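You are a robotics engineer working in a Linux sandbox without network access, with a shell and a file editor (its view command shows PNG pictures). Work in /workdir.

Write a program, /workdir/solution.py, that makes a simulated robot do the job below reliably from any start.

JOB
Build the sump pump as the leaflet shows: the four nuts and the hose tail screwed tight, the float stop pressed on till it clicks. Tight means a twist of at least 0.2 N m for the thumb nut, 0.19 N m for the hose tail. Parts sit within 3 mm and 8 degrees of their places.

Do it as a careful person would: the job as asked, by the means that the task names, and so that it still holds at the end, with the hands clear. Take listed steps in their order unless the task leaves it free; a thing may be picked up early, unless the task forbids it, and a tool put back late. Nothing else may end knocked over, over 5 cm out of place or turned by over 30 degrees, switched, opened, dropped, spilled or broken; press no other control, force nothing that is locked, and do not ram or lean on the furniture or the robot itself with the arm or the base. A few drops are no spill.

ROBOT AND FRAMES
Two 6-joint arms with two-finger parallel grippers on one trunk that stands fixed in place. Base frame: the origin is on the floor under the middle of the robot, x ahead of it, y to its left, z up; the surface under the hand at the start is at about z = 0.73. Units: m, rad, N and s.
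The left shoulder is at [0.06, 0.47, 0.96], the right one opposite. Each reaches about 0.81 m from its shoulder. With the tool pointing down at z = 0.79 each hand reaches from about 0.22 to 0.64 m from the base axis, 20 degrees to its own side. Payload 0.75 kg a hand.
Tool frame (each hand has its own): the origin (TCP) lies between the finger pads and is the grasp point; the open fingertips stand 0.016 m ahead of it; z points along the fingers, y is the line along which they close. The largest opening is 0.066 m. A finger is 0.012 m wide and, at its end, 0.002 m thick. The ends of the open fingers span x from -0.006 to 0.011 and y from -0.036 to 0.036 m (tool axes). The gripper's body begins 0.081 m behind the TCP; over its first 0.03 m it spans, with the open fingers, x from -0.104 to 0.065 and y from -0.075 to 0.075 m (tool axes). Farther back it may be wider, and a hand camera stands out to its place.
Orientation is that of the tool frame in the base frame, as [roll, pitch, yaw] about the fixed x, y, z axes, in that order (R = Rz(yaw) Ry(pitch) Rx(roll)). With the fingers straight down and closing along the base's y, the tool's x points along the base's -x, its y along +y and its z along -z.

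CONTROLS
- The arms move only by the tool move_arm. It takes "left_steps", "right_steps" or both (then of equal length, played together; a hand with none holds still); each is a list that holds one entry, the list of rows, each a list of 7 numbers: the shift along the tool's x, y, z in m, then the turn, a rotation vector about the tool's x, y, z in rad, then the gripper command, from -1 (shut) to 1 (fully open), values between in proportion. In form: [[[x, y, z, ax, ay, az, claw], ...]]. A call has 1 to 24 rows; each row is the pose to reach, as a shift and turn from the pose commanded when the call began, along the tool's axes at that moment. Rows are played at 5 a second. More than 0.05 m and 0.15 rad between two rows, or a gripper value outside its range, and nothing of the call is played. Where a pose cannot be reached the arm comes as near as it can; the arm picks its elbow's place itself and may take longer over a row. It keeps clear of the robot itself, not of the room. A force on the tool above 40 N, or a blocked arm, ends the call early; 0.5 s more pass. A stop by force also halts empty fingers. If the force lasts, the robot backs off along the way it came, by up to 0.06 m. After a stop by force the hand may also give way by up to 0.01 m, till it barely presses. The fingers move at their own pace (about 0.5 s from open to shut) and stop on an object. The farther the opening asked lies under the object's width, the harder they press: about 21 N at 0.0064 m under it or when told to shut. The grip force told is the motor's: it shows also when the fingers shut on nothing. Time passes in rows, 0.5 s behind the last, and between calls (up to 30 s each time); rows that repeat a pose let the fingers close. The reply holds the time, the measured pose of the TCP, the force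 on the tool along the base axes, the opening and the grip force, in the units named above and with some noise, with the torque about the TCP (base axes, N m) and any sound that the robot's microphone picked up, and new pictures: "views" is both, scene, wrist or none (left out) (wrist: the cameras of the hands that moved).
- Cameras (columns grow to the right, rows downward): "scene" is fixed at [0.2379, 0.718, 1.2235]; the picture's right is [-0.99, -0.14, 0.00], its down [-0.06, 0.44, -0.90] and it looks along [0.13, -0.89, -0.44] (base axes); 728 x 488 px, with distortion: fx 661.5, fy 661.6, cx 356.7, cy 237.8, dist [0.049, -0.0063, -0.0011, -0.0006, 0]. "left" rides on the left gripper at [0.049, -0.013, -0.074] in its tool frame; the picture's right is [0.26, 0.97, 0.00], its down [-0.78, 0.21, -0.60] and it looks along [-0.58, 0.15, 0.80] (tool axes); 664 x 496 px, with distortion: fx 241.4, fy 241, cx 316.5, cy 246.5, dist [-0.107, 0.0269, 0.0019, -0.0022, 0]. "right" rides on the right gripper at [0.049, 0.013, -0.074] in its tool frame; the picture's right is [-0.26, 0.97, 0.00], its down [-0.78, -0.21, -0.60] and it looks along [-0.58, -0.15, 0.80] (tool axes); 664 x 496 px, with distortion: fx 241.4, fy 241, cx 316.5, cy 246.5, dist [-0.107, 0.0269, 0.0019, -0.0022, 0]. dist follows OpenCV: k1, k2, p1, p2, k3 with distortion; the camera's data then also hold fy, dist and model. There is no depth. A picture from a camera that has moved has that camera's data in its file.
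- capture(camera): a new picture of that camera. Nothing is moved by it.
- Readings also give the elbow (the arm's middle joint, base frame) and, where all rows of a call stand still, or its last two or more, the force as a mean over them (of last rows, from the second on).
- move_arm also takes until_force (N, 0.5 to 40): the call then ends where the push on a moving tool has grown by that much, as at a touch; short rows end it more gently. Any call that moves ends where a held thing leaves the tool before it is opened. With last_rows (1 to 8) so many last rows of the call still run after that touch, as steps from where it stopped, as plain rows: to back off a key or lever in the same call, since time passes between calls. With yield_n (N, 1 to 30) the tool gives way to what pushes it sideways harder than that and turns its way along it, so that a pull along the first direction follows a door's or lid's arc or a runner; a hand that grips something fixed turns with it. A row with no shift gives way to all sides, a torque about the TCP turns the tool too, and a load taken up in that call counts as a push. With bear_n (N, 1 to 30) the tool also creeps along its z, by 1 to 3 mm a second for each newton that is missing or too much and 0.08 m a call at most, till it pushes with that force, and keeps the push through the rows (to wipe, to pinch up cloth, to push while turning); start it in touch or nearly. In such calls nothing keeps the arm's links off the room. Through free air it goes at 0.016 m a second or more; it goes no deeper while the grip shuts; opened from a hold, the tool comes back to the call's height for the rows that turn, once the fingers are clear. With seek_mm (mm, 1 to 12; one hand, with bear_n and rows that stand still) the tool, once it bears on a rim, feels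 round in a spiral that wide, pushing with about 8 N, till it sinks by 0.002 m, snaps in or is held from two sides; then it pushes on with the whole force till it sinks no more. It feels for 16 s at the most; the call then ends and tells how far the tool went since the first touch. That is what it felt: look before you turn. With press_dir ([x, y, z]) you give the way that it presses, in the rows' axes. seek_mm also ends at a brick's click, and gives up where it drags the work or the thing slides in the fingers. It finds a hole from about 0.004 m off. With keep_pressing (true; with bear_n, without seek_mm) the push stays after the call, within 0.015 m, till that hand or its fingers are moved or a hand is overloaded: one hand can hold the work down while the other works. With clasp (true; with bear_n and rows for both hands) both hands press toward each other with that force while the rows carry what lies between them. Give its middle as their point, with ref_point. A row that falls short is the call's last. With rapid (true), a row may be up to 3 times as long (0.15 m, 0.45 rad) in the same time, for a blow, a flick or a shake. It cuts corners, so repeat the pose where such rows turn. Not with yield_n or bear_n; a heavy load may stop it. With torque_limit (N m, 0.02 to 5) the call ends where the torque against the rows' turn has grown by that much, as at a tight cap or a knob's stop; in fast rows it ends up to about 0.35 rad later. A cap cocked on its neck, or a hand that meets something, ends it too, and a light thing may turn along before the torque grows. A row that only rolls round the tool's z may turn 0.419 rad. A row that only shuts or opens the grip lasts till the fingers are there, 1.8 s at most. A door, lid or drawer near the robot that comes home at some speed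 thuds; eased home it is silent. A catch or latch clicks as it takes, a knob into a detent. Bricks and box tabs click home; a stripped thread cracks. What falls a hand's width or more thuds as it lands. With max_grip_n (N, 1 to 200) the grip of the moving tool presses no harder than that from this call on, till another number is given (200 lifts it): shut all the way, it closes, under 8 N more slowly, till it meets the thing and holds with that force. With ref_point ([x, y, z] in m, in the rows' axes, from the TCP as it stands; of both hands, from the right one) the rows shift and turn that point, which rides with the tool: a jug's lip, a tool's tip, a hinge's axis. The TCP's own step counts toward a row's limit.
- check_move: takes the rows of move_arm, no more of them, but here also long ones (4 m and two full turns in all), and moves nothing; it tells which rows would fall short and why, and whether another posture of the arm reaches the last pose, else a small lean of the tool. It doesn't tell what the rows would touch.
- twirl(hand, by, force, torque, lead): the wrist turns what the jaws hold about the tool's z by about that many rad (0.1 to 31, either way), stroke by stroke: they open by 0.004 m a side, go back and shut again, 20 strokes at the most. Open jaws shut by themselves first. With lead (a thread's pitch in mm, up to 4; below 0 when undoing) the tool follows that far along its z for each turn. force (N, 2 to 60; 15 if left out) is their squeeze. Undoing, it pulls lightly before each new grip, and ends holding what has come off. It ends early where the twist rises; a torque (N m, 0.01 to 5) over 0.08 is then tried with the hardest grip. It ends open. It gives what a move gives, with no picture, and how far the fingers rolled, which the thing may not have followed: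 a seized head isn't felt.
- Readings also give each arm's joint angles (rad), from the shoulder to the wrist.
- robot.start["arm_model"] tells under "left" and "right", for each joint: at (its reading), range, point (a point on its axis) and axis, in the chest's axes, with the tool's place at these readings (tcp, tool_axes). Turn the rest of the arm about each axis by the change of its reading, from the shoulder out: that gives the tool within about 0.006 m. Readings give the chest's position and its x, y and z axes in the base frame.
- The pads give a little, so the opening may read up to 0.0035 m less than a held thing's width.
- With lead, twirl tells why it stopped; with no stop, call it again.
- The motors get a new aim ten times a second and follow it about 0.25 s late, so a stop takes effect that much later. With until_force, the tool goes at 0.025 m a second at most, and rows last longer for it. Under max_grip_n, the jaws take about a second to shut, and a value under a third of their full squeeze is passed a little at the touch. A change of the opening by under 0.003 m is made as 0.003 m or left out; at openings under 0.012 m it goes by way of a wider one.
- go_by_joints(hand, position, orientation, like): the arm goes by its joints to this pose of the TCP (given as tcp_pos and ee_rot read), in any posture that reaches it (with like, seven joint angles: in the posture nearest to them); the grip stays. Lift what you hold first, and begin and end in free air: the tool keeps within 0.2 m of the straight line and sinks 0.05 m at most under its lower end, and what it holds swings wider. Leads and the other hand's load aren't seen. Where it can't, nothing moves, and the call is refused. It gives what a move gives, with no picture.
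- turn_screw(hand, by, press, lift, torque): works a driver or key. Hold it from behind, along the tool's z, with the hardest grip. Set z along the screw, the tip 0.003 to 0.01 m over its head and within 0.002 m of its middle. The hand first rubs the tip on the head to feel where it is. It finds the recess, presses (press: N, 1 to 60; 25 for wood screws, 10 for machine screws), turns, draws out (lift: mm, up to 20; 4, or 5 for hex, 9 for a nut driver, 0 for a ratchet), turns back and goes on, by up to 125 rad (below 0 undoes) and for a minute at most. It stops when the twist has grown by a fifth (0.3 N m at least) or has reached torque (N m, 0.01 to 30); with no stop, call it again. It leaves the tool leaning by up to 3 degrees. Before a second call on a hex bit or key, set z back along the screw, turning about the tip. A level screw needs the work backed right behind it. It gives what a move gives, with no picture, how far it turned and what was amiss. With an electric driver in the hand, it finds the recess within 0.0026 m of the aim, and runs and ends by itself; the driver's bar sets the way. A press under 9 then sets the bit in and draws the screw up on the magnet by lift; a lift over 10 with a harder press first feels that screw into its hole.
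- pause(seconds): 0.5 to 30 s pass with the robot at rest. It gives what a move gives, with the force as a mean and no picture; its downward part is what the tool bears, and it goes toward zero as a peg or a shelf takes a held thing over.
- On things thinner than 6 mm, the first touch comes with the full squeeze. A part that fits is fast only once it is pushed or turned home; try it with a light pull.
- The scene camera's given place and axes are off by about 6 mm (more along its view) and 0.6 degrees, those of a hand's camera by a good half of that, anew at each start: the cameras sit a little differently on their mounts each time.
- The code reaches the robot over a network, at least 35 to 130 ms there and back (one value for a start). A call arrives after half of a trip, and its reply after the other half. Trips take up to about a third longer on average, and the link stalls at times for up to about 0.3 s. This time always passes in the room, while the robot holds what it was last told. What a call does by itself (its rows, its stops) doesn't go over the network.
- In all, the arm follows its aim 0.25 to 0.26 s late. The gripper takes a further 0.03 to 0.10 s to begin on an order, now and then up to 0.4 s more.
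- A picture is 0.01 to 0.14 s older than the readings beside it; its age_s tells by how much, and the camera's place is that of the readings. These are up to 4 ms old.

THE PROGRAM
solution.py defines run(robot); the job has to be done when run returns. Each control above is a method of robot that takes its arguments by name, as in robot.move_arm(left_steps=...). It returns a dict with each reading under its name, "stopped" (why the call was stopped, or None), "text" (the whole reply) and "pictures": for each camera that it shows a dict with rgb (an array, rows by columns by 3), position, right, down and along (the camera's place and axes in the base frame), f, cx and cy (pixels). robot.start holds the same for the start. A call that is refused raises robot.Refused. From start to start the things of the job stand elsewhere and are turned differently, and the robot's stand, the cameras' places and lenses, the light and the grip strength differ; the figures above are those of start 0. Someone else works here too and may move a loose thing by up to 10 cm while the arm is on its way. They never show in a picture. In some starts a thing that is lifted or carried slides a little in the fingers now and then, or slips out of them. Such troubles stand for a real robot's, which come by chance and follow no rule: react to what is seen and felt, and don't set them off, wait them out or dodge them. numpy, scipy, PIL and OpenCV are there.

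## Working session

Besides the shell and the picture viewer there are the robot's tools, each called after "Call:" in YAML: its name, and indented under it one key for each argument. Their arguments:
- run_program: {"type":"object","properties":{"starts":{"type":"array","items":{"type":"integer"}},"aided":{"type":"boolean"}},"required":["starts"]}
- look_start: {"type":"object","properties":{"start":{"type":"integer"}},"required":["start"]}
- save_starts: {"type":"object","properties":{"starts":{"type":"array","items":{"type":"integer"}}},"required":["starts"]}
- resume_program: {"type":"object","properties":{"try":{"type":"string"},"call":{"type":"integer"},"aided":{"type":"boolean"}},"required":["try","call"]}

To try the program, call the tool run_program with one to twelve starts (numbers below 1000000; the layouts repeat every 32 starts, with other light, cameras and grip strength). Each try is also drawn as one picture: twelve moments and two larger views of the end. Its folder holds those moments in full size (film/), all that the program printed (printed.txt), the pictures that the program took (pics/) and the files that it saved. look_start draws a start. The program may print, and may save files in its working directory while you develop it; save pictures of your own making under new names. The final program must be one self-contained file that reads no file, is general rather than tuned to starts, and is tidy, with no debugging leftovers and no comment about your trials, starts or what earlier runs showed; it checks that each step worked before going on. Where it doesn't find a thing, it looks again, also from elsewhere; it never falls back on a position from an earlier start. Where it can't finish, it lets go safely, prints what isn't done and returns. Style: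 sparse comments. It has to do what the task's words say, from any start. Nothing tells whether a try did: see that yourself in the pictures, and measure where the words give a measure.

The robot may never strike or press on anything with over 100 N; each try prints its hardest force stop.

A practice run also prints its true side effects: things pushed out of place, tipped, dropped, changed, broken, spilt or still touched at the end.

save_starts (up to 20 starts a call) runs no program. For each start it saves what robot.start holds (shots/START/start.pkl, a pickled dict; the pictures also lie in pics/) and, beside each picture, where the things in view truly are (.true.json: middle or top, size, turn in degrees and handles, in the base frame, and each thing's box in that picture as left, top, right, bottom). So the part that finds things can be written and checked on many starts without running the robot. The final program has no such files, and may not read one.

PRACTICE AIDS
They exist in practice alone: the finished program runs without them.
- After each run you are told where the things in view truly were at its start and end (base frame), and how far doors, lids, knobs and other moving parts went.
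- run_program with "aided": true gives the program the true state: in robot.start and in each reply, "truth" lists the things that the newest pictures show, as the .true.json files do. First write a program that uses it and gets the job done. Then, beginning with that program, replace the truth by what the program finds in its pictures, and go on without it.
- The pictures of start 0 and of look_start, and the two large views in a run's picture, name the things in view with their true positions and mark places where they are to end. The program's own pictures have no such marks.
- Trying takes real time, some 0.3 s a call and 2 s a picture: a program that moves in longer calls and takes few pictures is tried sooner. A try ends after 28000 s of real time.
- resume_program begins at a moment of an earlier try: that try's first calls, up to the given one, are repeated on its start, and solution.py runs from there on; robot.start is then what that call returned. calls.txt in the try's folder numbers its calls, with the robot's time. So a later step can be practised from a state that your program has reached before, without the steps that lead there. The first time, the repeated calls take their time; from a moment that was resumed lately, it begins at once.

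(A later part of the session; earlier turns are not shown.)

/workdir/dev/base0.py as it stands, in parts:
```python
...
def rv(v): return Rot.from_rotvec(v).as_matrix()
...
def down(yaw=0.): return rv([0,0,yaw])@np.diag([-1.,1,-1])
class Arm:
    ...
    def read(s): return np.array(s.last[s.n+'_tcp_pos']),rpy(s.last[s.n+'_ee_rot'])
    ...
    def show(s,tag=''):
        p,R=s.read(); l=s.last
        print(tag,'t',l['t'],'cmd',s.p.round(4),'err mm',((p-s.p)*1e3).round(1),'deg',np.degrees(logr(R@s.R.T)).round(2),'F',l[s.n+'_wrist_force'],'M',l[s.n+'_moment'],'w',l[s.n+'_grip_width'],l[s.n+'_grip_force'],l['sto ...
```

View /workdir/pics/l_right.png

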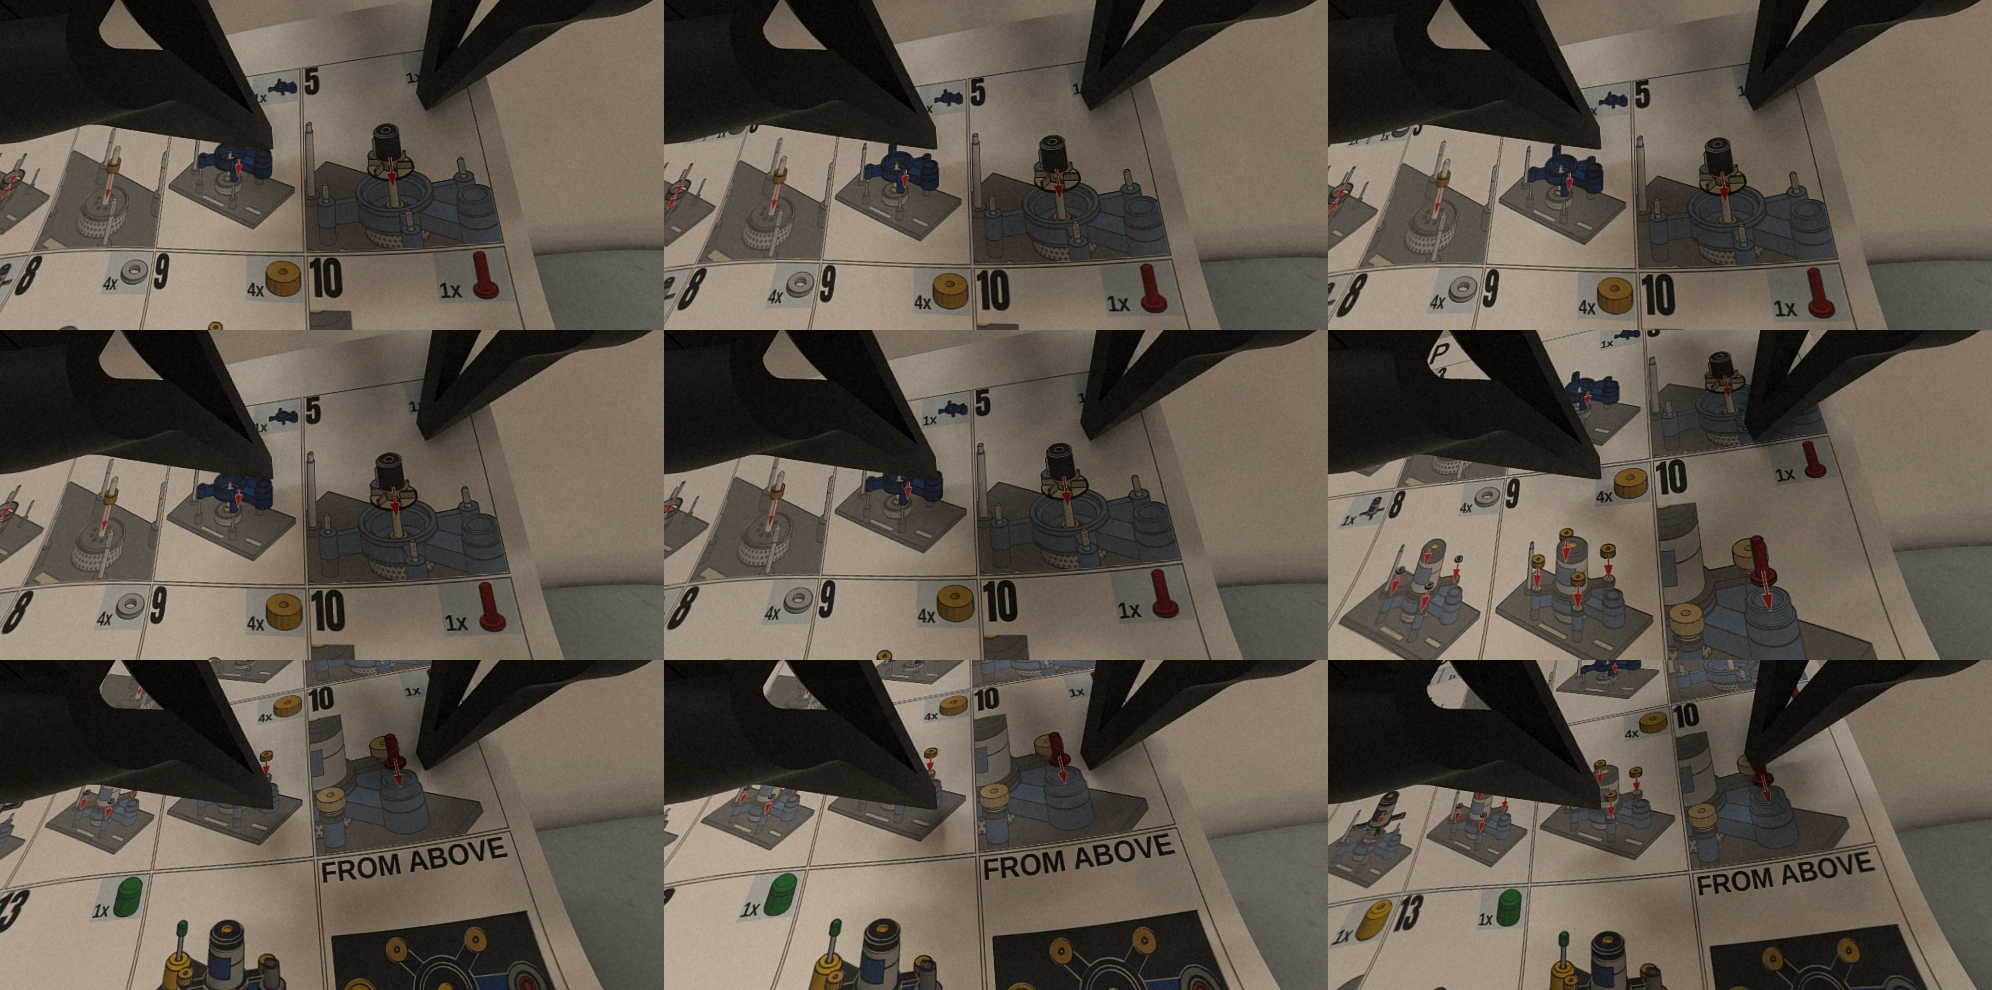

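View /workdir/pics/l_left.png

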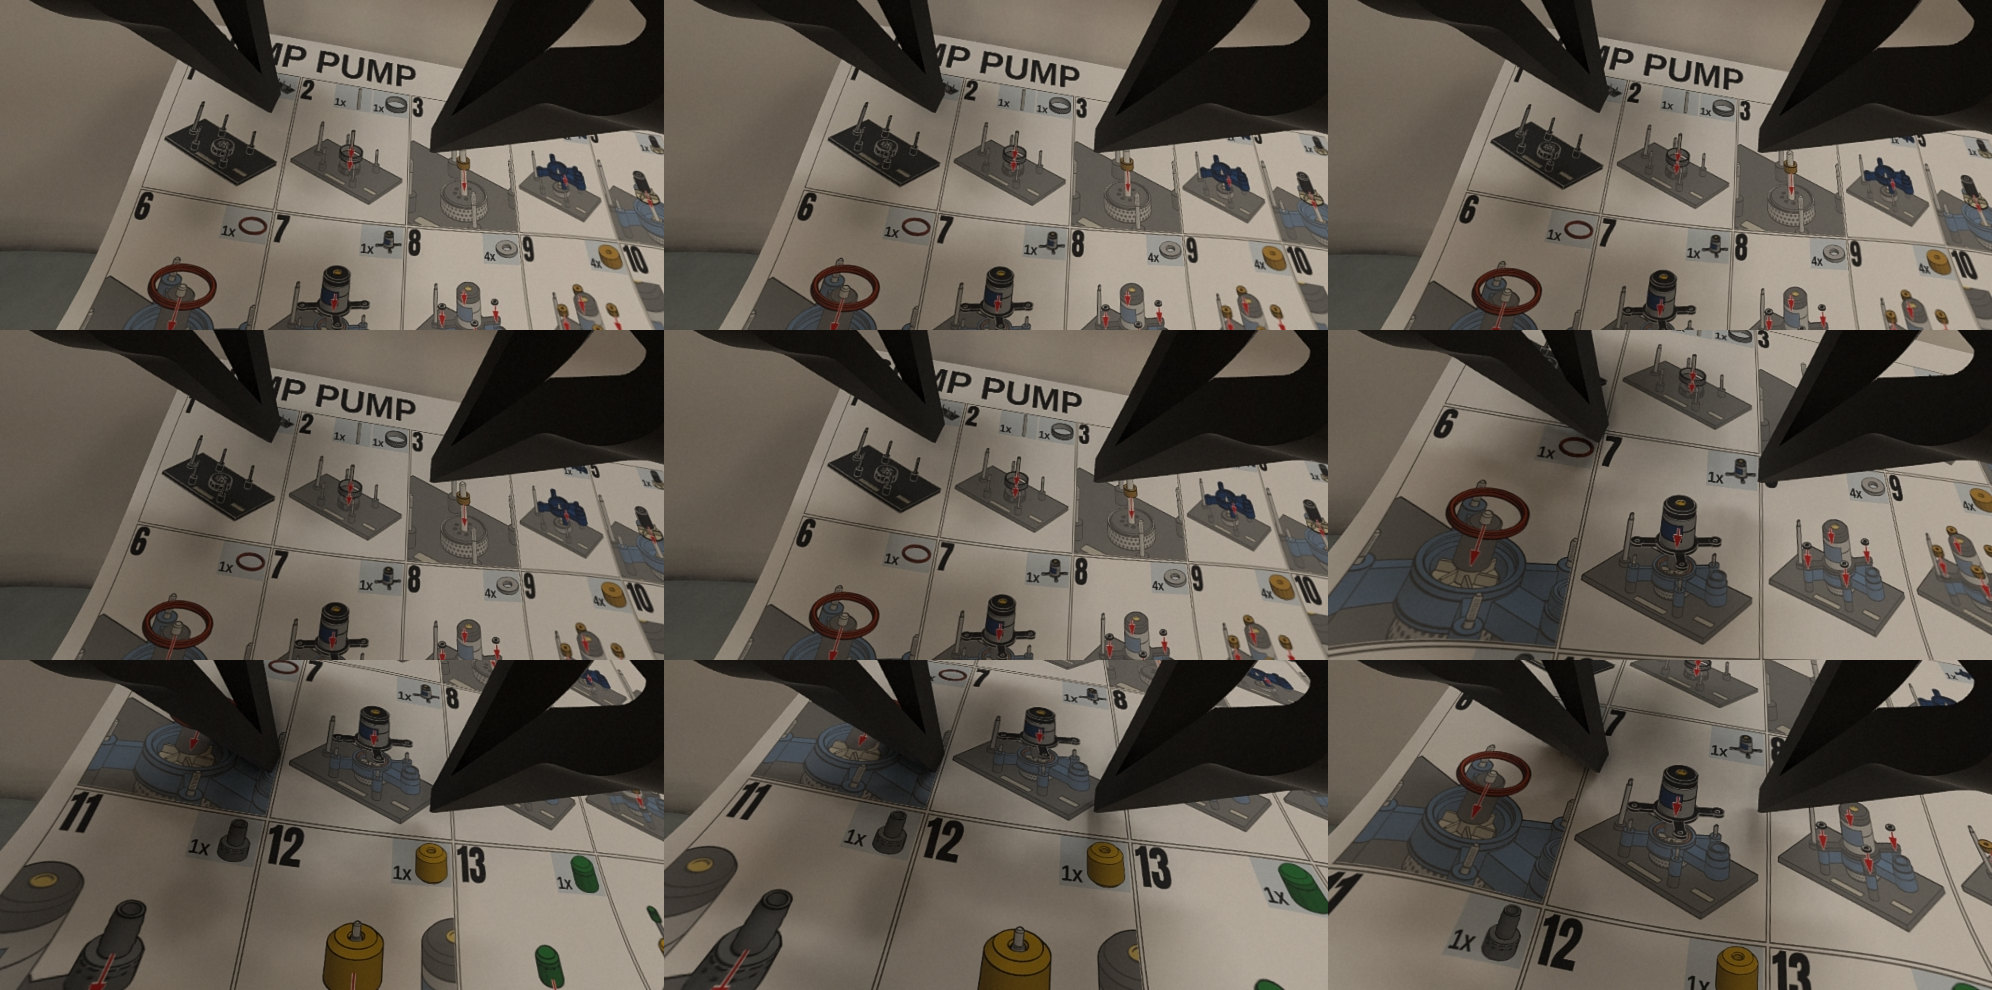

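```bash
cd /workdir; cat > solution.py <<'E'
import sys; sys.path.insert(0,'/workdir/dev')
from base0 import *
def run(robot):
    L=Arm(robot,'left'); R=Arm(robot,'right')
    def go(A,p,Rm,tag='',**kw):
        A.p,A.R=A.read(); A.go(p,Rm,**kw); A.show(tag)
        if 'out of reach' in A.last['text']: print('   SHORT')
    def look(A,c,yaw,d,pitch,tag):
        Rm=rv([0,0,np.radians(yaw)])@rv([0,-np.radians(pitch),0])@down()
        go(A,np.array(c)-Rm[:,2]*d,Rm,tag,views='wrist',hold=2)
    go(L,[0.3,0.4,1.0],down())
    f=[0.427,-0.157,0.77]
    for yaw,pitch,d in ((0,0,0.16),(0,-15,.11),(45,0,.11),(90,0,.11),(135,0,.11),(180,0,.11),(90,30,.13),(45,30,.13),(0,20,.13),(-45,0,.11),(-90,0,.11)):
        look(R,f,yaw,d,pitch,'foot')
    go(R,[0.5,-0.2,0.95],down())
    for c in ([0.66,-0.27,0.75],[0.66,-0.17,0.75],[0.66,-0.07,0.75]):
        look(R,c,20,0.1,20,'leaf')
    go(R,[0.5,-0.15,0.92],down())
    for tag,c,top in (('screen',[0.55,-0.043,0.75],.1),('imp',[0.536,-0.171,0.764],.06),('seal',[0.569,-0.31,0.754],.04),('motor',[0.543,-0.533,0.79],.06),('float',[0.415,-0.515,0.76],.05),('nut',[0.392,-0.398,0.749],.04),('tail',[0.308,-0.182,0.766],.06)):
        go(R,np.array(c)*[1,1,0]+[0,0,0.9],down())
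        look(R,c,0,top,0,tag)
        look(R,c,0,top,35 if c[0]>0.5 else -20,tag)
        go(R,np.array(c)*[1,1,0]+[0,0,0.9],down())
    go(R,[0.3,-0.4,1.0],down())
    for tag,c,top in (('casing',[0.581,0.185,0.764],.07),('washer',[0.37,0.062,0.751],.04),('valve',[0.316,0.163,0.759],.05)):
        go(L,np.array(c)*[1,1,0]+[0,0,0.9],down())
        look(L,c,0,top,0,tag)
        look(L,c,0,top,35 if c[0]>0.5 else 15,tag)
        look(L,c,-70,top,-15,tag)
        go(L,np.array(c)*[1,1,0]+[0,0,0.9],down())
E
```

```text
(no output)
```

Call:
run_program:
  starts: [0]

```text
start 0: the program ran to its end; ended at 110 s after 61 calls; force stops 0; side effects: none; picture: runs/007_start0/film.png
truly, at the start (base frame, m): pump foot middle [0.427, -0.157, 0.794], turned -89.0 degrees; inlet screen middle [0.55, -0.043, 0.75], turned -95.0 degrees; ceramic shaft middle [0.571, -0.1, 0.779], turned -89.0 degrees; thrust bush middle [0.319, -0.136, 0.746], turned 70.0 degrees; pump casing middle [0.581, 0.185, 0.764], turned 168.0 degrees; impeller middle [0.536, -0.171, 0.764], turned 13.0 degrees; casing seal middle [0.569, -0.31, 0.754], turned -89.0 degrees; pump motor middle [0.543, -0.533, 0.781], turned 164.0 degrees; stud washer middle [0.425, 0.01, 0.751], turned -89.0 degrees; stud washer middle [0.425, 0.062, 0.751], turned -89.0 degrees; stud washer middle [0.37, 0.01, 0.751], turned -89.0 degrees; stud washer middle [0.37, 0.062, 0.751], turned -89.0 degrees; check valve middle [0.316, 0.163, 0.759], turned 38.0 degrees; switch float middle [0.415, -0.515, 0.76], turned -21.0 degrees; thumb nut middle [0.336, -0.453, 0.749], turned -96.0 degrees; thumb nut middle [0.392, -0.398, 0.749], turned 144.0 degrees
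truly, at the end (base frame, m): pump foot middle [0.427, -0.157, 0.794], turned -89.0 degrees; inlet screen middle [0.55, -0.043, 0.75], turned -95.0 degrees; ceramic shaft middle [0.571, -0.1, 0.779], turned -89.0 degrees; thrust bush middle [0.319, -0.136, 0.746], turned 70.0 degrees; pump casing middle [0.581, 0.185, 0.764], turned 168.0 degrees; impeller middle [0.536, -0.171, 0.764], turned 13.0 degrees; casing seal middle [0.568, -0.31, 0.754], turned -90.0 degrees; pump motor middle [0.543, -0.533, 0.781], turned 164.0 degrees; stud washer middle [0.425, 0.01, 0.751], turned -89.0 degrees; stud washer middle [0.425, 0.062, 0.751], turned -89.0 degrees; stud washer middle [0.37, 0.01, 0.751], turned -89.0 degrees; stud washer middle [0.37, 0.062, 0.751], turned -89.0 degrees; check valve middle [0.316, 0.163, 0.759], turned 38.0 degrees; switch float middle [0.415, -0.515, 0.76], turned -21.0 degrees; thumb nut middle [0.336, -0.453, 0.749], turned -96.0 degrees; thumb nut middle [0.392, -0.398, 0.749], turned 144.0 degrees
0661 0.2 None
 t 78.4 cmd [ 0.308 -0.182  0.9  ] err mm [ 3.  -1.2 -4.8] deg [-0.02  0.52 -0.03] F [1.8, 2.0, -0.2] M [0.0, 0.04, 0.02] w 0.0661 0.2 None
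 t 80.4 cmd [ 0.3 -0.4  1. ] err mm [-0.9  2.8  1.1] deg [ 0.72 -0.35 -0.2 ] F [1.0, 0.8, 0.5] M [-0.03, -0.03, 0.0] w 0.0661 0.0 None
 t 83.1 cmd [0.581 0.185 0.9  ] err mm [-4.   4.3  3.1] deg [-0.21 -0.29 -0.38] F [-3.6, 2.0, -1.7] M [-0.03, -0.01, -0.02] w 0.0661 0.0 None
   SHORT
casing t 84.5 cmd [0.581 0.185 0.834] err mm [ 2.1 -0.1  3.4] deg [-0.09 -0.4   0.09] F [-0.3, -0.4, 1.0] M [-0.01, 0.02, -0.04] w 0.0661 0.0 None
casing t 86.5 cmd [0.5408 0.185  0.8213] err mm [ -3.5   0.6 -13.8] deg [1.08 1.3  0.12] F [1.4, -2.0, -1.1] M [0.01, -0.01, 0.07] w 0.0661 0.2 None
casing t 88.9 cmd [0.5872 0.168  0.8316] err mm [-11.8   0.2   5.2] deg [ -7.29 -10.6   14.96] F [0.1, 0.4, 1.4] M [0.03, 0.02, 0.03] w 0.0661 0.1 None
   SHORT
 t 90.1 cmd [0.581 0.185 0.9  ] err mm [ -5.8  -9.5 -46.1] deg [  5.26   0.55 -39.29] F [-0.2, 0.6, 1.2] M [-0.02, -0.06, -0.01] w 0.0661 0.0 None
   SHORT
 t 92.2 cmd [0.37  0.062 0.9  ] err mm [  0.6  -0.2 -10.5] deg [ 1.01  0.17 -0.32] F [1.9, -3.3, -1.0] M [0.02, 0.0, -0.01] w 0.0661 0.1 None
washer t 93.8 cmd [0.37  0.062 0.791] err mm [ 2.3 -3.6 15.6] deg [-1.35 -1.09  0.19] F [-0.6, 0.6, 1.1] M [0.02, 0.0, 0.0] w 0.0661 0.0 None
washer t 95.1 cmd [0.3596 0.062  0.7896] err mm [ -0.    5.6 -13.6] deg [1.14 1.02 0.67] F [1.6, -1.7, -0.6] M [-0.04, 0.04, -0.02] w 0.0661 0.1 None
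washer t 98.1 cmd [0.3735 0.0523 0.7896] err mm [-0.5 -1.8  9.3] deg [-0.51 -0.58  0.14] F [-2.6, 3.4, 0.1] M [-0.01, -0.05, -0.02] w 0.0661 0.1 None
 t 100.5 cmd [0.37  0.062 0.9  ] err mm [ -0.7  -0.8 -10.5] deg [ 0.73  0.68 -0.84] F [2.9, -3.3, 0.1] M [-0.05, 0.0, -0.02] w 0.0661 0.1 None
 t 101.7 cmd [0.316 0.163 0.9  ] err mm [-0.7 -1.1  3.5] deg [-0.38 -0.4   0.72] F [1.3, -2.6, -0.1] M [0.0, -0.02, 0.02] w 0.0661 0.0 None
valve t 103.3 cmd [0.316 0.163 0.809] err mm [ 1.2 -2.8  8.5] deg [-1.24 -0.8  -0.21] F [-1.0, 0.7, 0.2] M [0.02, 0.04, 0.02] w 0.0661 0.0 None
valve t 104.6 cmd [0.3031 0.163  0.8073] err mm [ 1.3  4.2 -9. ] deg [1.09 0.62 0.19] F [1.4, -1.5, -0.3] M [0.02, 0.02, -0.02] w 0.0661 0.2 None
valve t 107.6 cmd [0.3204 0.1508 0.8073] err mm [-3.5 -0.4  6.6] deg [-0.84 -0.34  0.11] F [-1.8, 1.7, 1.0] M [-0.02, -0.02, 0.03] w 0.0661 0.0 None
 t 110.0 cmd [0.316 0.163 0.9  ] err mm [ 1.  -1.7 -6.9] deg [ 0.73  0.62 -0.9 ] F [0.9, -1.8, -0.1] M [-0.02, 0.01, 0.01] w 0.0661 0.1 None
```

```bash
cd /workdir; cat > dev/mont.py <<'E'
import sys
from PIL import Image, ImageDraw
def mont(files,out,cols=3,crop=None,scale=1,gain=1.):
    ims=[Image.open(f).convert('RGB') if isinstance(f,str) else Image.fromarray(f) for f in files]
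    if crop: ims=[i.crop(crop) for i in ims]
    if scale!=1: ims=[i.resize((int(i.width*scale),int(i.height*scale)),Image.LANCZOS) for i in ims]
    if gain!=1: ims=[i.point(lambda v:255*(v/255)**(1/gain)) for i in ims]
    w=max(i.width for i in ims);h=max(i.height for i in ims)
    m=Image.new('RGB',(w*cols,h*((len(ims)+cols-1)//cols)))
    for k,i in enumerate(ims):
        if isinstance(files[k],str): ImageDraw.Draw(i).text((3,3),files[k].split('/')[-1],fill=(0,255,255))
        m.paste(i,((k%cols)*w,(k//cols)*h))
    m.save(out)
E
cut -c1-150 runs/007_start0/printed.txt | head -30; python3 -c "
import sys,glob; sys.path.insert(0,'dev')
from mont import *
f=sorted(glob.glob('runs/007_start0/pics/0*t.png'))[2:]
print([a[-13:-4] for a in f])
mont(f[:11],'pics/a.png',3,(0,0,664,330),gain=1.3)
mont(f[11:14],'pics/b.png',1,(0,0,664,330),2,gain=1.3)
mont(f[14:],'pics/c.png',5,(180,50,480,330),1.3,gain=1.3)
"
```

```text
 t 2.4 cmd [0.3 0.4 1. ] err mm [ 0.6 -1.4 -2. ] deg [-0.72  0.29  0.09] F [1.9, 0.3, 0.9] M [-0.01, -0.01, 0.02] w 0.0661 0.0 None
foot t 4.2 cmd [ 0.427 -0.157  0.93 ] err mm [-4.3  0.7  0. ] deg [-0.32 -0.    0.32] F [-2.6, -2.1, -1.0] M [0.01, 0.06, 0.04] w 0.0661 0.0 None
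foot t 5.5 cmd [ 0.4555 -0.157   0.8763] err mm [ 2.9 -0.3  0.6] deg [ 0.48  0.01 -0.62] F [-3.2, -2.0, -0.6] M [0.04, -0.02, -0.04] w 0.0661 0.0 None
foot t 7.7 cmd [ 0.427 -0.157  0.88 ] err mm [ 3.7 -2.2 -7.1] deg [-0.79  0.67 -0.39] F [2.3, 3.0, -1.2] M [-0.02, -0.03, -0.05] w 0.0661 0.0 None
foot t 9.9 cmd [ 0.427 -0.157  0.88 ] err mm [ 0.1 -0.2 -0.3] deg [ 0.11 -0.21 -0.24] F [2.7, 2.4, -0.4] M [-0.01, 0.0, -0.05] w 0.0661 0.1 None
foot t 12.1 cmd [ 0.427 -0.157  0.88 ] err mm [-1.  -0.5  0.1] deg [ 0.02  0.15 -0.03] F [1.6, 1.3, -0.9] M [0.06, 0.04, -0.04] w 0.0661 0.1 None
foot t 14.3 cmd [ 0.427 -0.157  0.88 ] err mm [-1.3 -0.7  0.4] deg [-0.09  0.23  0.17] F [-0.2, -0.3, -1.0] M [0.02, -0.03, 0.0] w 0.0661 0.1 None
foot t 17.7 cmd [ 0.427  -0.222   0.8826] err mm [0.4 5.2 1.5] deg [ 0.49 -0.52  1.4 ] F [3.0, 0.6, -0.7] M [0.0, 0.02, 0.04] w 0.0661 0.1 None
foot t 19.8 cmd [ 0.381  -0.203   0.8826] err mm [ 2.  -2.4  0.9] deg [ 0.   -0.03 -0.29] F [2.9, 0.3, -1.4] M [-0.01, 0.03, 0.02] w 0.0661 0.0 None
foot t 22.0 cmd [ 0.3825 -0.157   0.8922] err mm [-0.5 -2.9  2.9] deg [ 0.19 -0.51 -0.25] F [-0.9, -2.4, 0.4] M [0.0, 0.0, 0.01] w 0.0661 0.1 None
foot t 24.4 cmd [ 0.427 -0.157  0.88 ] err mm [-2.8  3.7  0.8] deg [-0.07  0.23  0.39] F [-1.7, -1.7, 0.4] M [0.0, 0.04, 0.01] w 0.0661 0.1 None
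foot t 26.6 cmd [ 0.427 -0.157  0.88 ] err mm [-0.6  2.6  0.3] deg [-0.11  0.09  0.41] F [-1.0, 0.0, 0.3] M [0.01, 0.02, 0.01] w 0.0661 0.0 None
 t 29.6 cmd [ 0.5  -0.2   0.95] err mm [-2.2 -2.2 -0.5] deg [ 0.21 -0.   -1.07] F [-3.4, -0.8, -0.5] M [0.01, -0.02, 0.0] w 0.0661 0.3 None
leaf t 31.6 cmd [ 0.6279 -0.2817  0.844 ] err mm [ 1.5 -0.2 -1.6] deg [ 0.06  0.88 -0.07] F [-3.3, -1.8, -0.3] M [-0.02, 0.06, -0.01] w 0.0661 0.1 Non
leaf t 33.1 cmd [ 0.6279 -0.1817  0.844 ] err mm [ 0.8 -0.5 -1.2] deg [-0.15 -0.6   0.59] F [-4.2, -1.7, 0.4] M [0.03, -0.04, 0.03] w 0.0661 0.1 None
leaf t 34.1 cmd [ 0.6279 -0.0817  0.844 ] err mm [  4.5 -35.1  26.7] deg [ 1.49 -2.14  0.23] F [-5.3, -3.5, 3.5] M [-0.03, 0.02, 0.02] w 0.0661 0.1 No
   SHORT
 t 35.5 cmd [ 0.5  -0.15  0.92] err mm [  2.6  -2.5 -28.6] deg [-1.69  1.61 -0.24] F [3.2, 2.4, 0.4] M [0.02, 0.0, 0.03] w 0.0661 0.1 None
 t 36.7 cmd [ 0.55  -0.043  0.9  ] err mm [-31.5 -64.4   4.2] deg [-0.49  0.4  -0.03] F [-2.3, -2.4, -0.3] M [-0.02, -0.05, 0.0] w 0.0661 0.0 None
   SHORT
screen t 37.5 cmd [ 0.55  -0.043  0.85 ] err mm [-32.  -65.   50.2] deg [-0.78  0.92 -0.02] F [-3.7, -1.6, 0.2] M [0.01, 0.0, 0.0] w 0.0661 0.0 None
   SHORT
screen t 39.5 cmd [ 0.4926 -0.043   0.8319] err mm [ 0.7  1.  -8.8] deg [-0.69  0.28 -0.51] F [2.9, 4.1, -1.4] M [-0.02, 0.0, 0.02] w 0.0661 0.1 None
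 t 41.1 cmd [ 0.55  -0.043  0.9  ] err mm [-28.4   0.1 -27.1] deg [ -0.19 -13.58   0.07] F [-1.8, -2.1, -0.4] M [0.03, -0.06, -0.03] w 0.0661 0.1 None
   SHORT
 t 42.5 cmd [ 0.536 -0.171  0.9  ] err mm [ 3.6 -0.1 -7.5] deg [ 0.38 -0.4  -0.61] F [4.2, 3.0, 0.1] M [0.03, -0.04, -0.01] w 0.0661 0.1 None
imp t 43.9 cmd [ 0.536 -0.171  0.824] err mm [ 2.1 -1.5 15.6] deg [ 0.78 -0.8  -0.03] F [0.1, 0.1, 0.2] M [0.01, 0.07, -0.03] w 0.0661 0.0 None
imp t 45.9 cmd [ 0.5016 -0.171   0.8131] err mm [ -2.2  -2.5 -11.1] deg [-1.08  0.9   0.56] F [1.7, 1.7, -0.2] M [-0.03, 0.0, -0.04] w 0.0661 0.1 None
 t 47.6 cmd [ 0.536 -0.171  0.9  ] err mm [-3.6  2.4  7.8] deg [ 0.61 -0.4  -0.09] F [-4.0, -2.9, -1.1] M [0.0, -0.04, -0.04] w 0.0661 0.0 None
 t 48.9 cmd [ 0.569 -0.31   0.9  ] err mm [  2.5   0.5 -11.3] deg [ 0.26  1.09 -0.09] F [4.2, 0.7, -0.3] M [0.02, 0.03, -0.02] w 0.0661 0.1 None
['002_right', '003_right', '005_right', '006_right', '007_right', '009_right', '010_right', '012_right', '013_right', '014_right', '016_right', '019_right', '020_right', '021_right', '025_right', '026_right', '030_right', '031_right', '035_right', '036_right', '040_right', '041_right', '045_right', '046_right', '050_right', '051_right', '055_right', '056_right', '/062_left', '/063_left', '/064_left', '/068_left', '/069_left', '/071_left', '/075_left', '/076_left', '/077_left']
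```

View /workdir/pics/a.png

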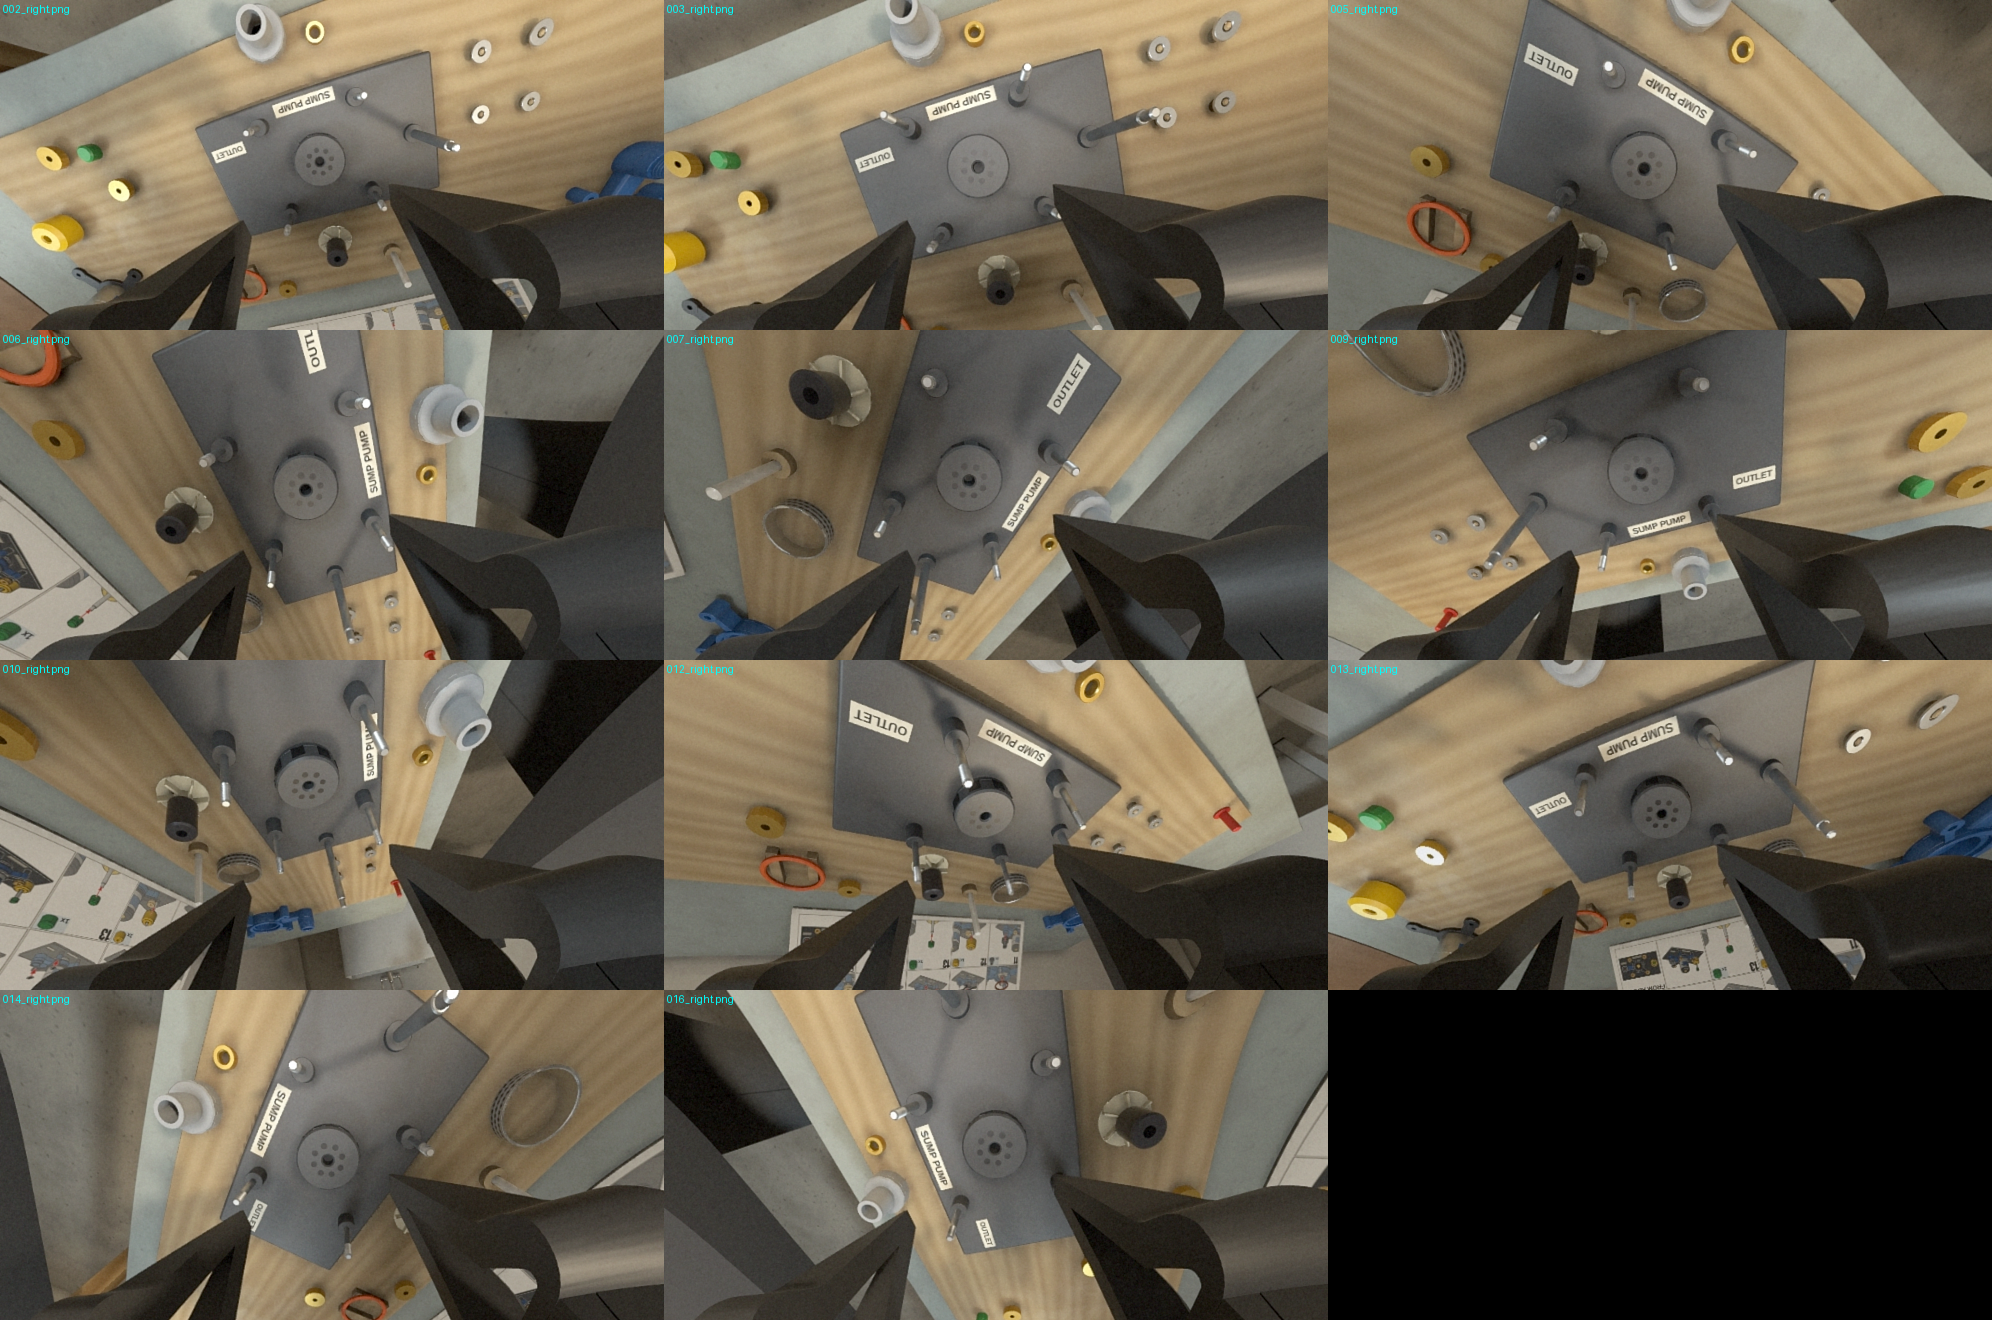

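View /workdir/pics/c.png

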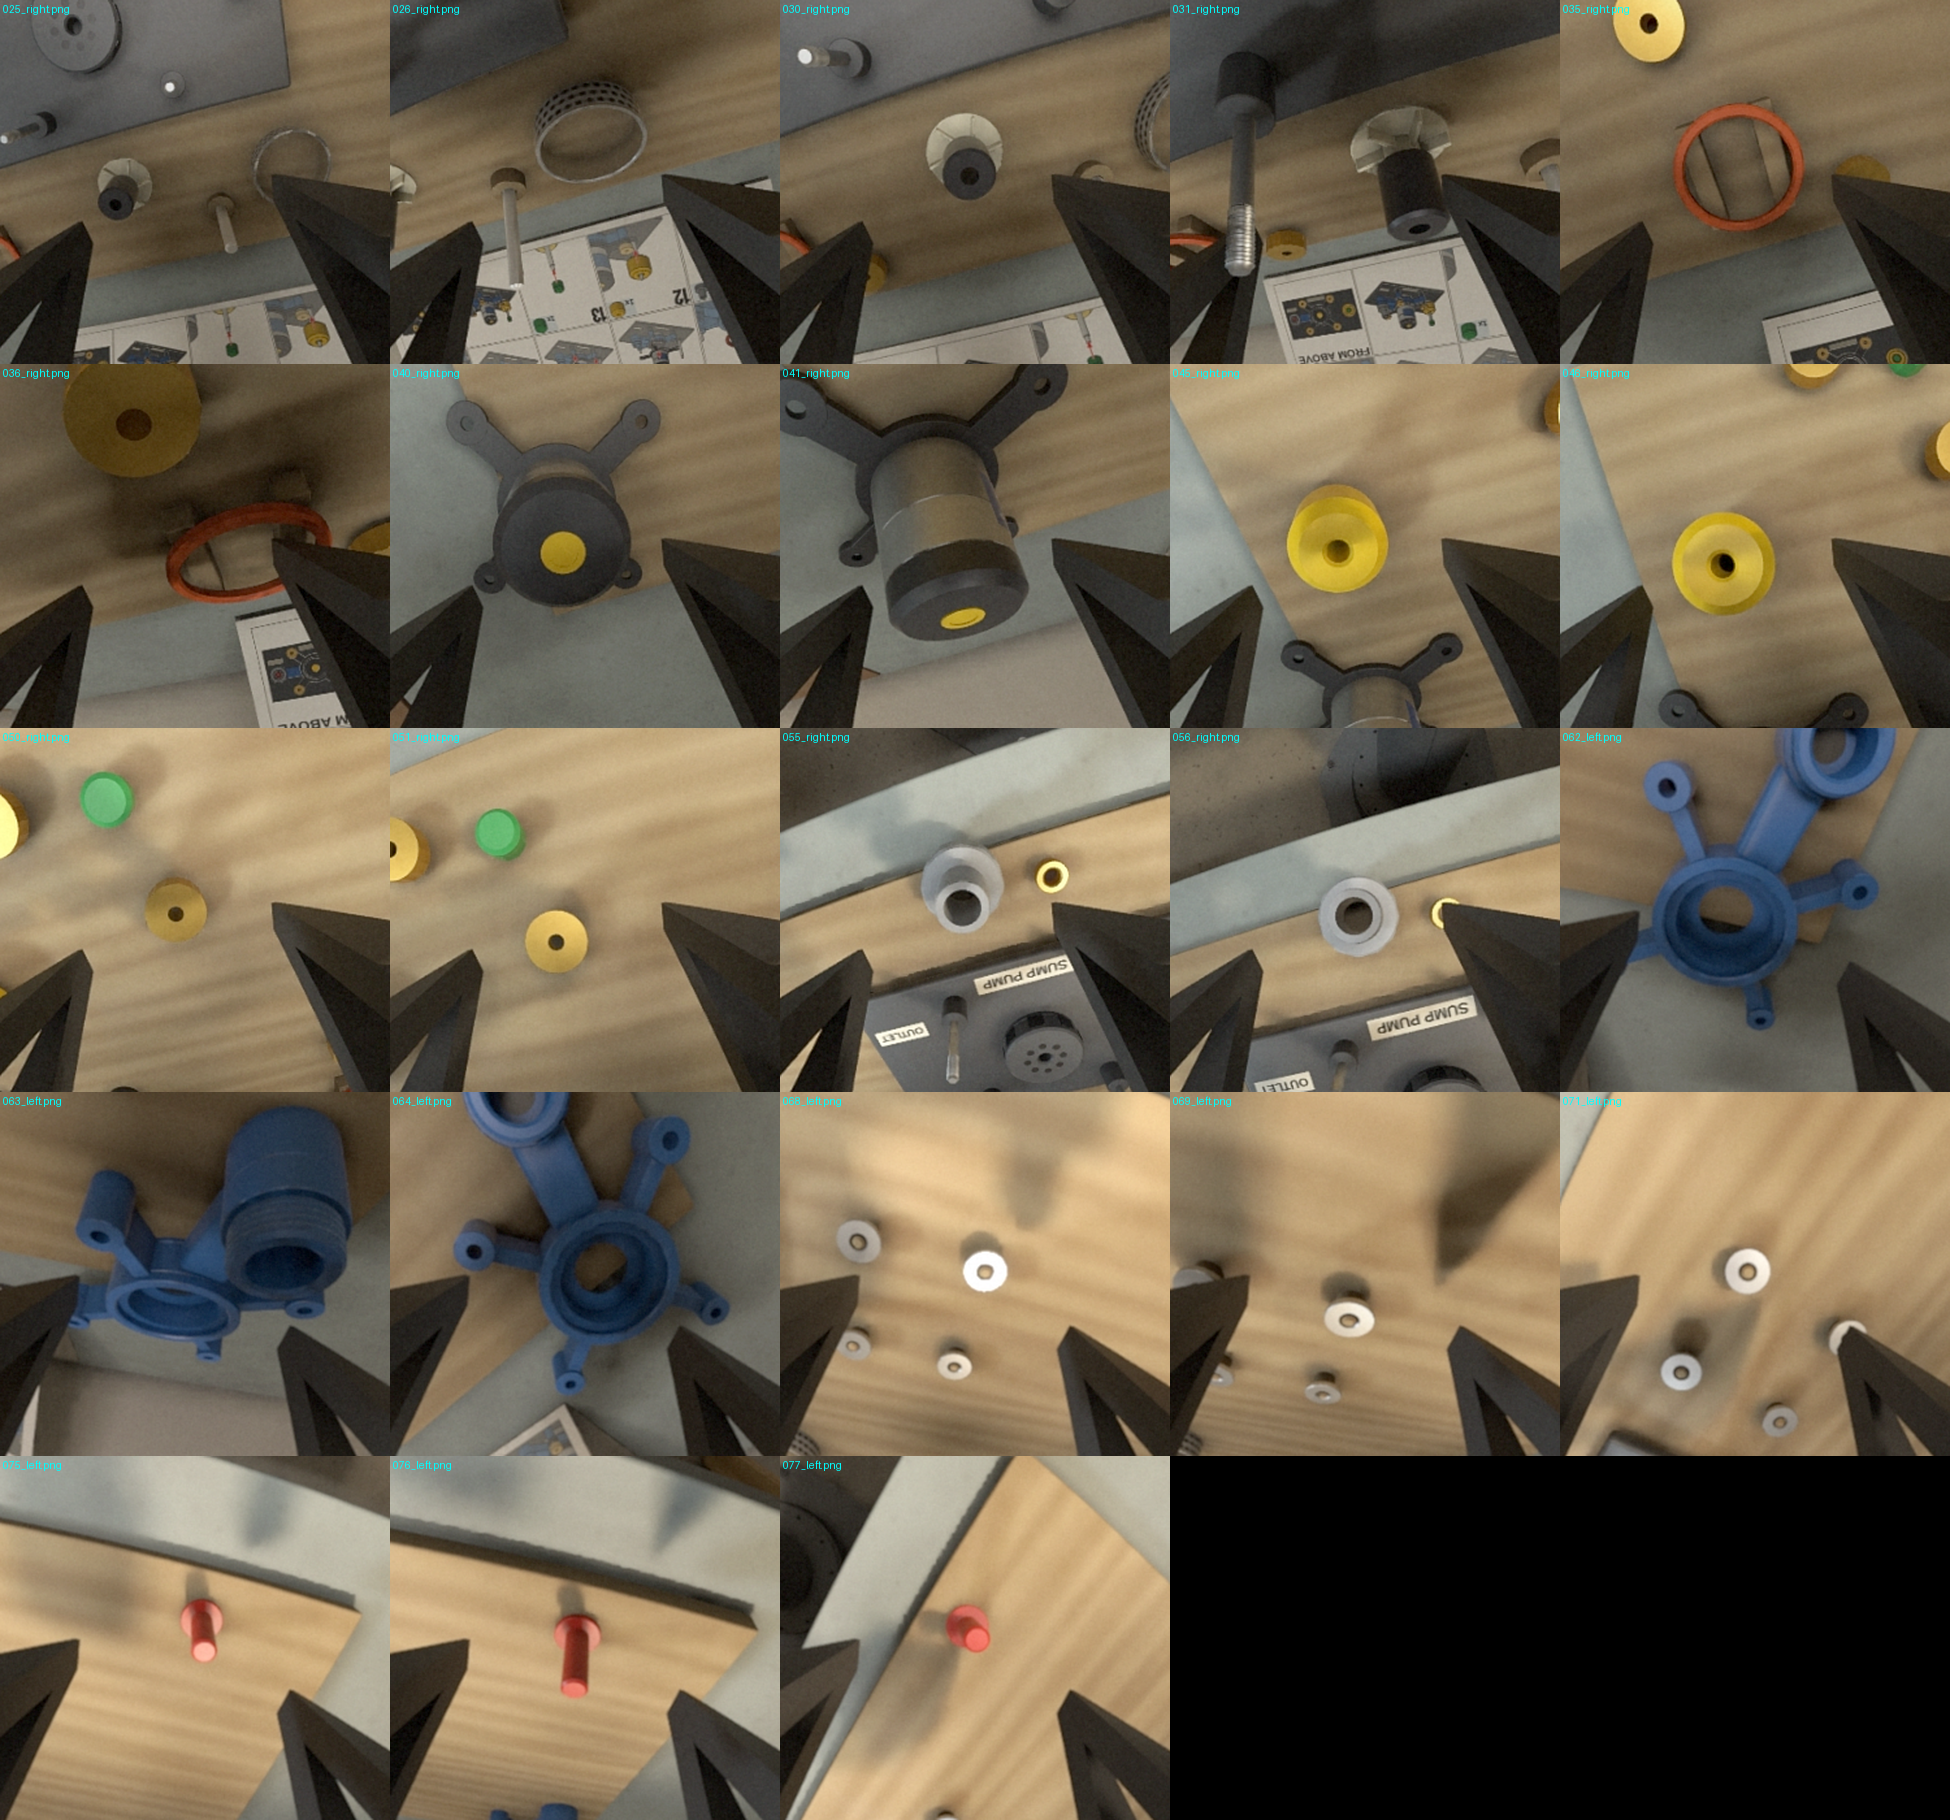

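```bash
cd /workdir; cat >> dev/mont.py <<'E'
def zoom(f,box,s,out,gain=1.3,step=10):
    i=(Image.open(f).convert('RGB') if isinstance(f,str) else Image.fromarray(f)).crop(box); i=i.resize((i.width*s,i.height*s),Image.BICUBIC).point(lambda v:255*(v/255)**(1/gain))
    d=ImageDraw.Draw(i)
    for x in range(-(-box[0]//step)*step,box[2],step):
        X=(x+.5-box[0])*s; d.line([X,0,X,5],fill=(0,255,255)); 
        if x%(2*step)==0: d.text((X+2,4),str(x),fill=(0,255,255))
    for y in range(-(-box[1]//step)*step,box[3],step):
        Y=(y+.5-box[1])*s; d.line([0,Y,5,Y],fill=(0,255,255)); 
        if y%(2*step)==0: d.text((6,Y-5),str(y),fill=(0,255,255))
    if out: i.save(out)
    return i
E
python3 -c "
import sys,glob; sys.path.insert(0,'dev')
from mont import *
zoom('runs/007_start0/pics/003_right.png',(160,30,520,290),4,'pics/a.png')
zoom('runs/007_start0/pics/012_right.png',(150,0,480,250),4,'pics/b.png')
f=sorted(glob.glob('runs/007_start0/pics/0*t.png'))[2:]
mont([np.array(Image.open(a).rotate(180)) for a in f[11:13]] if (np:=__import__('numpy')) else 0,'pics/c.png',1,(100,0,560,300),2.5,gain=1.3)
"
```

```text
(no output)
```

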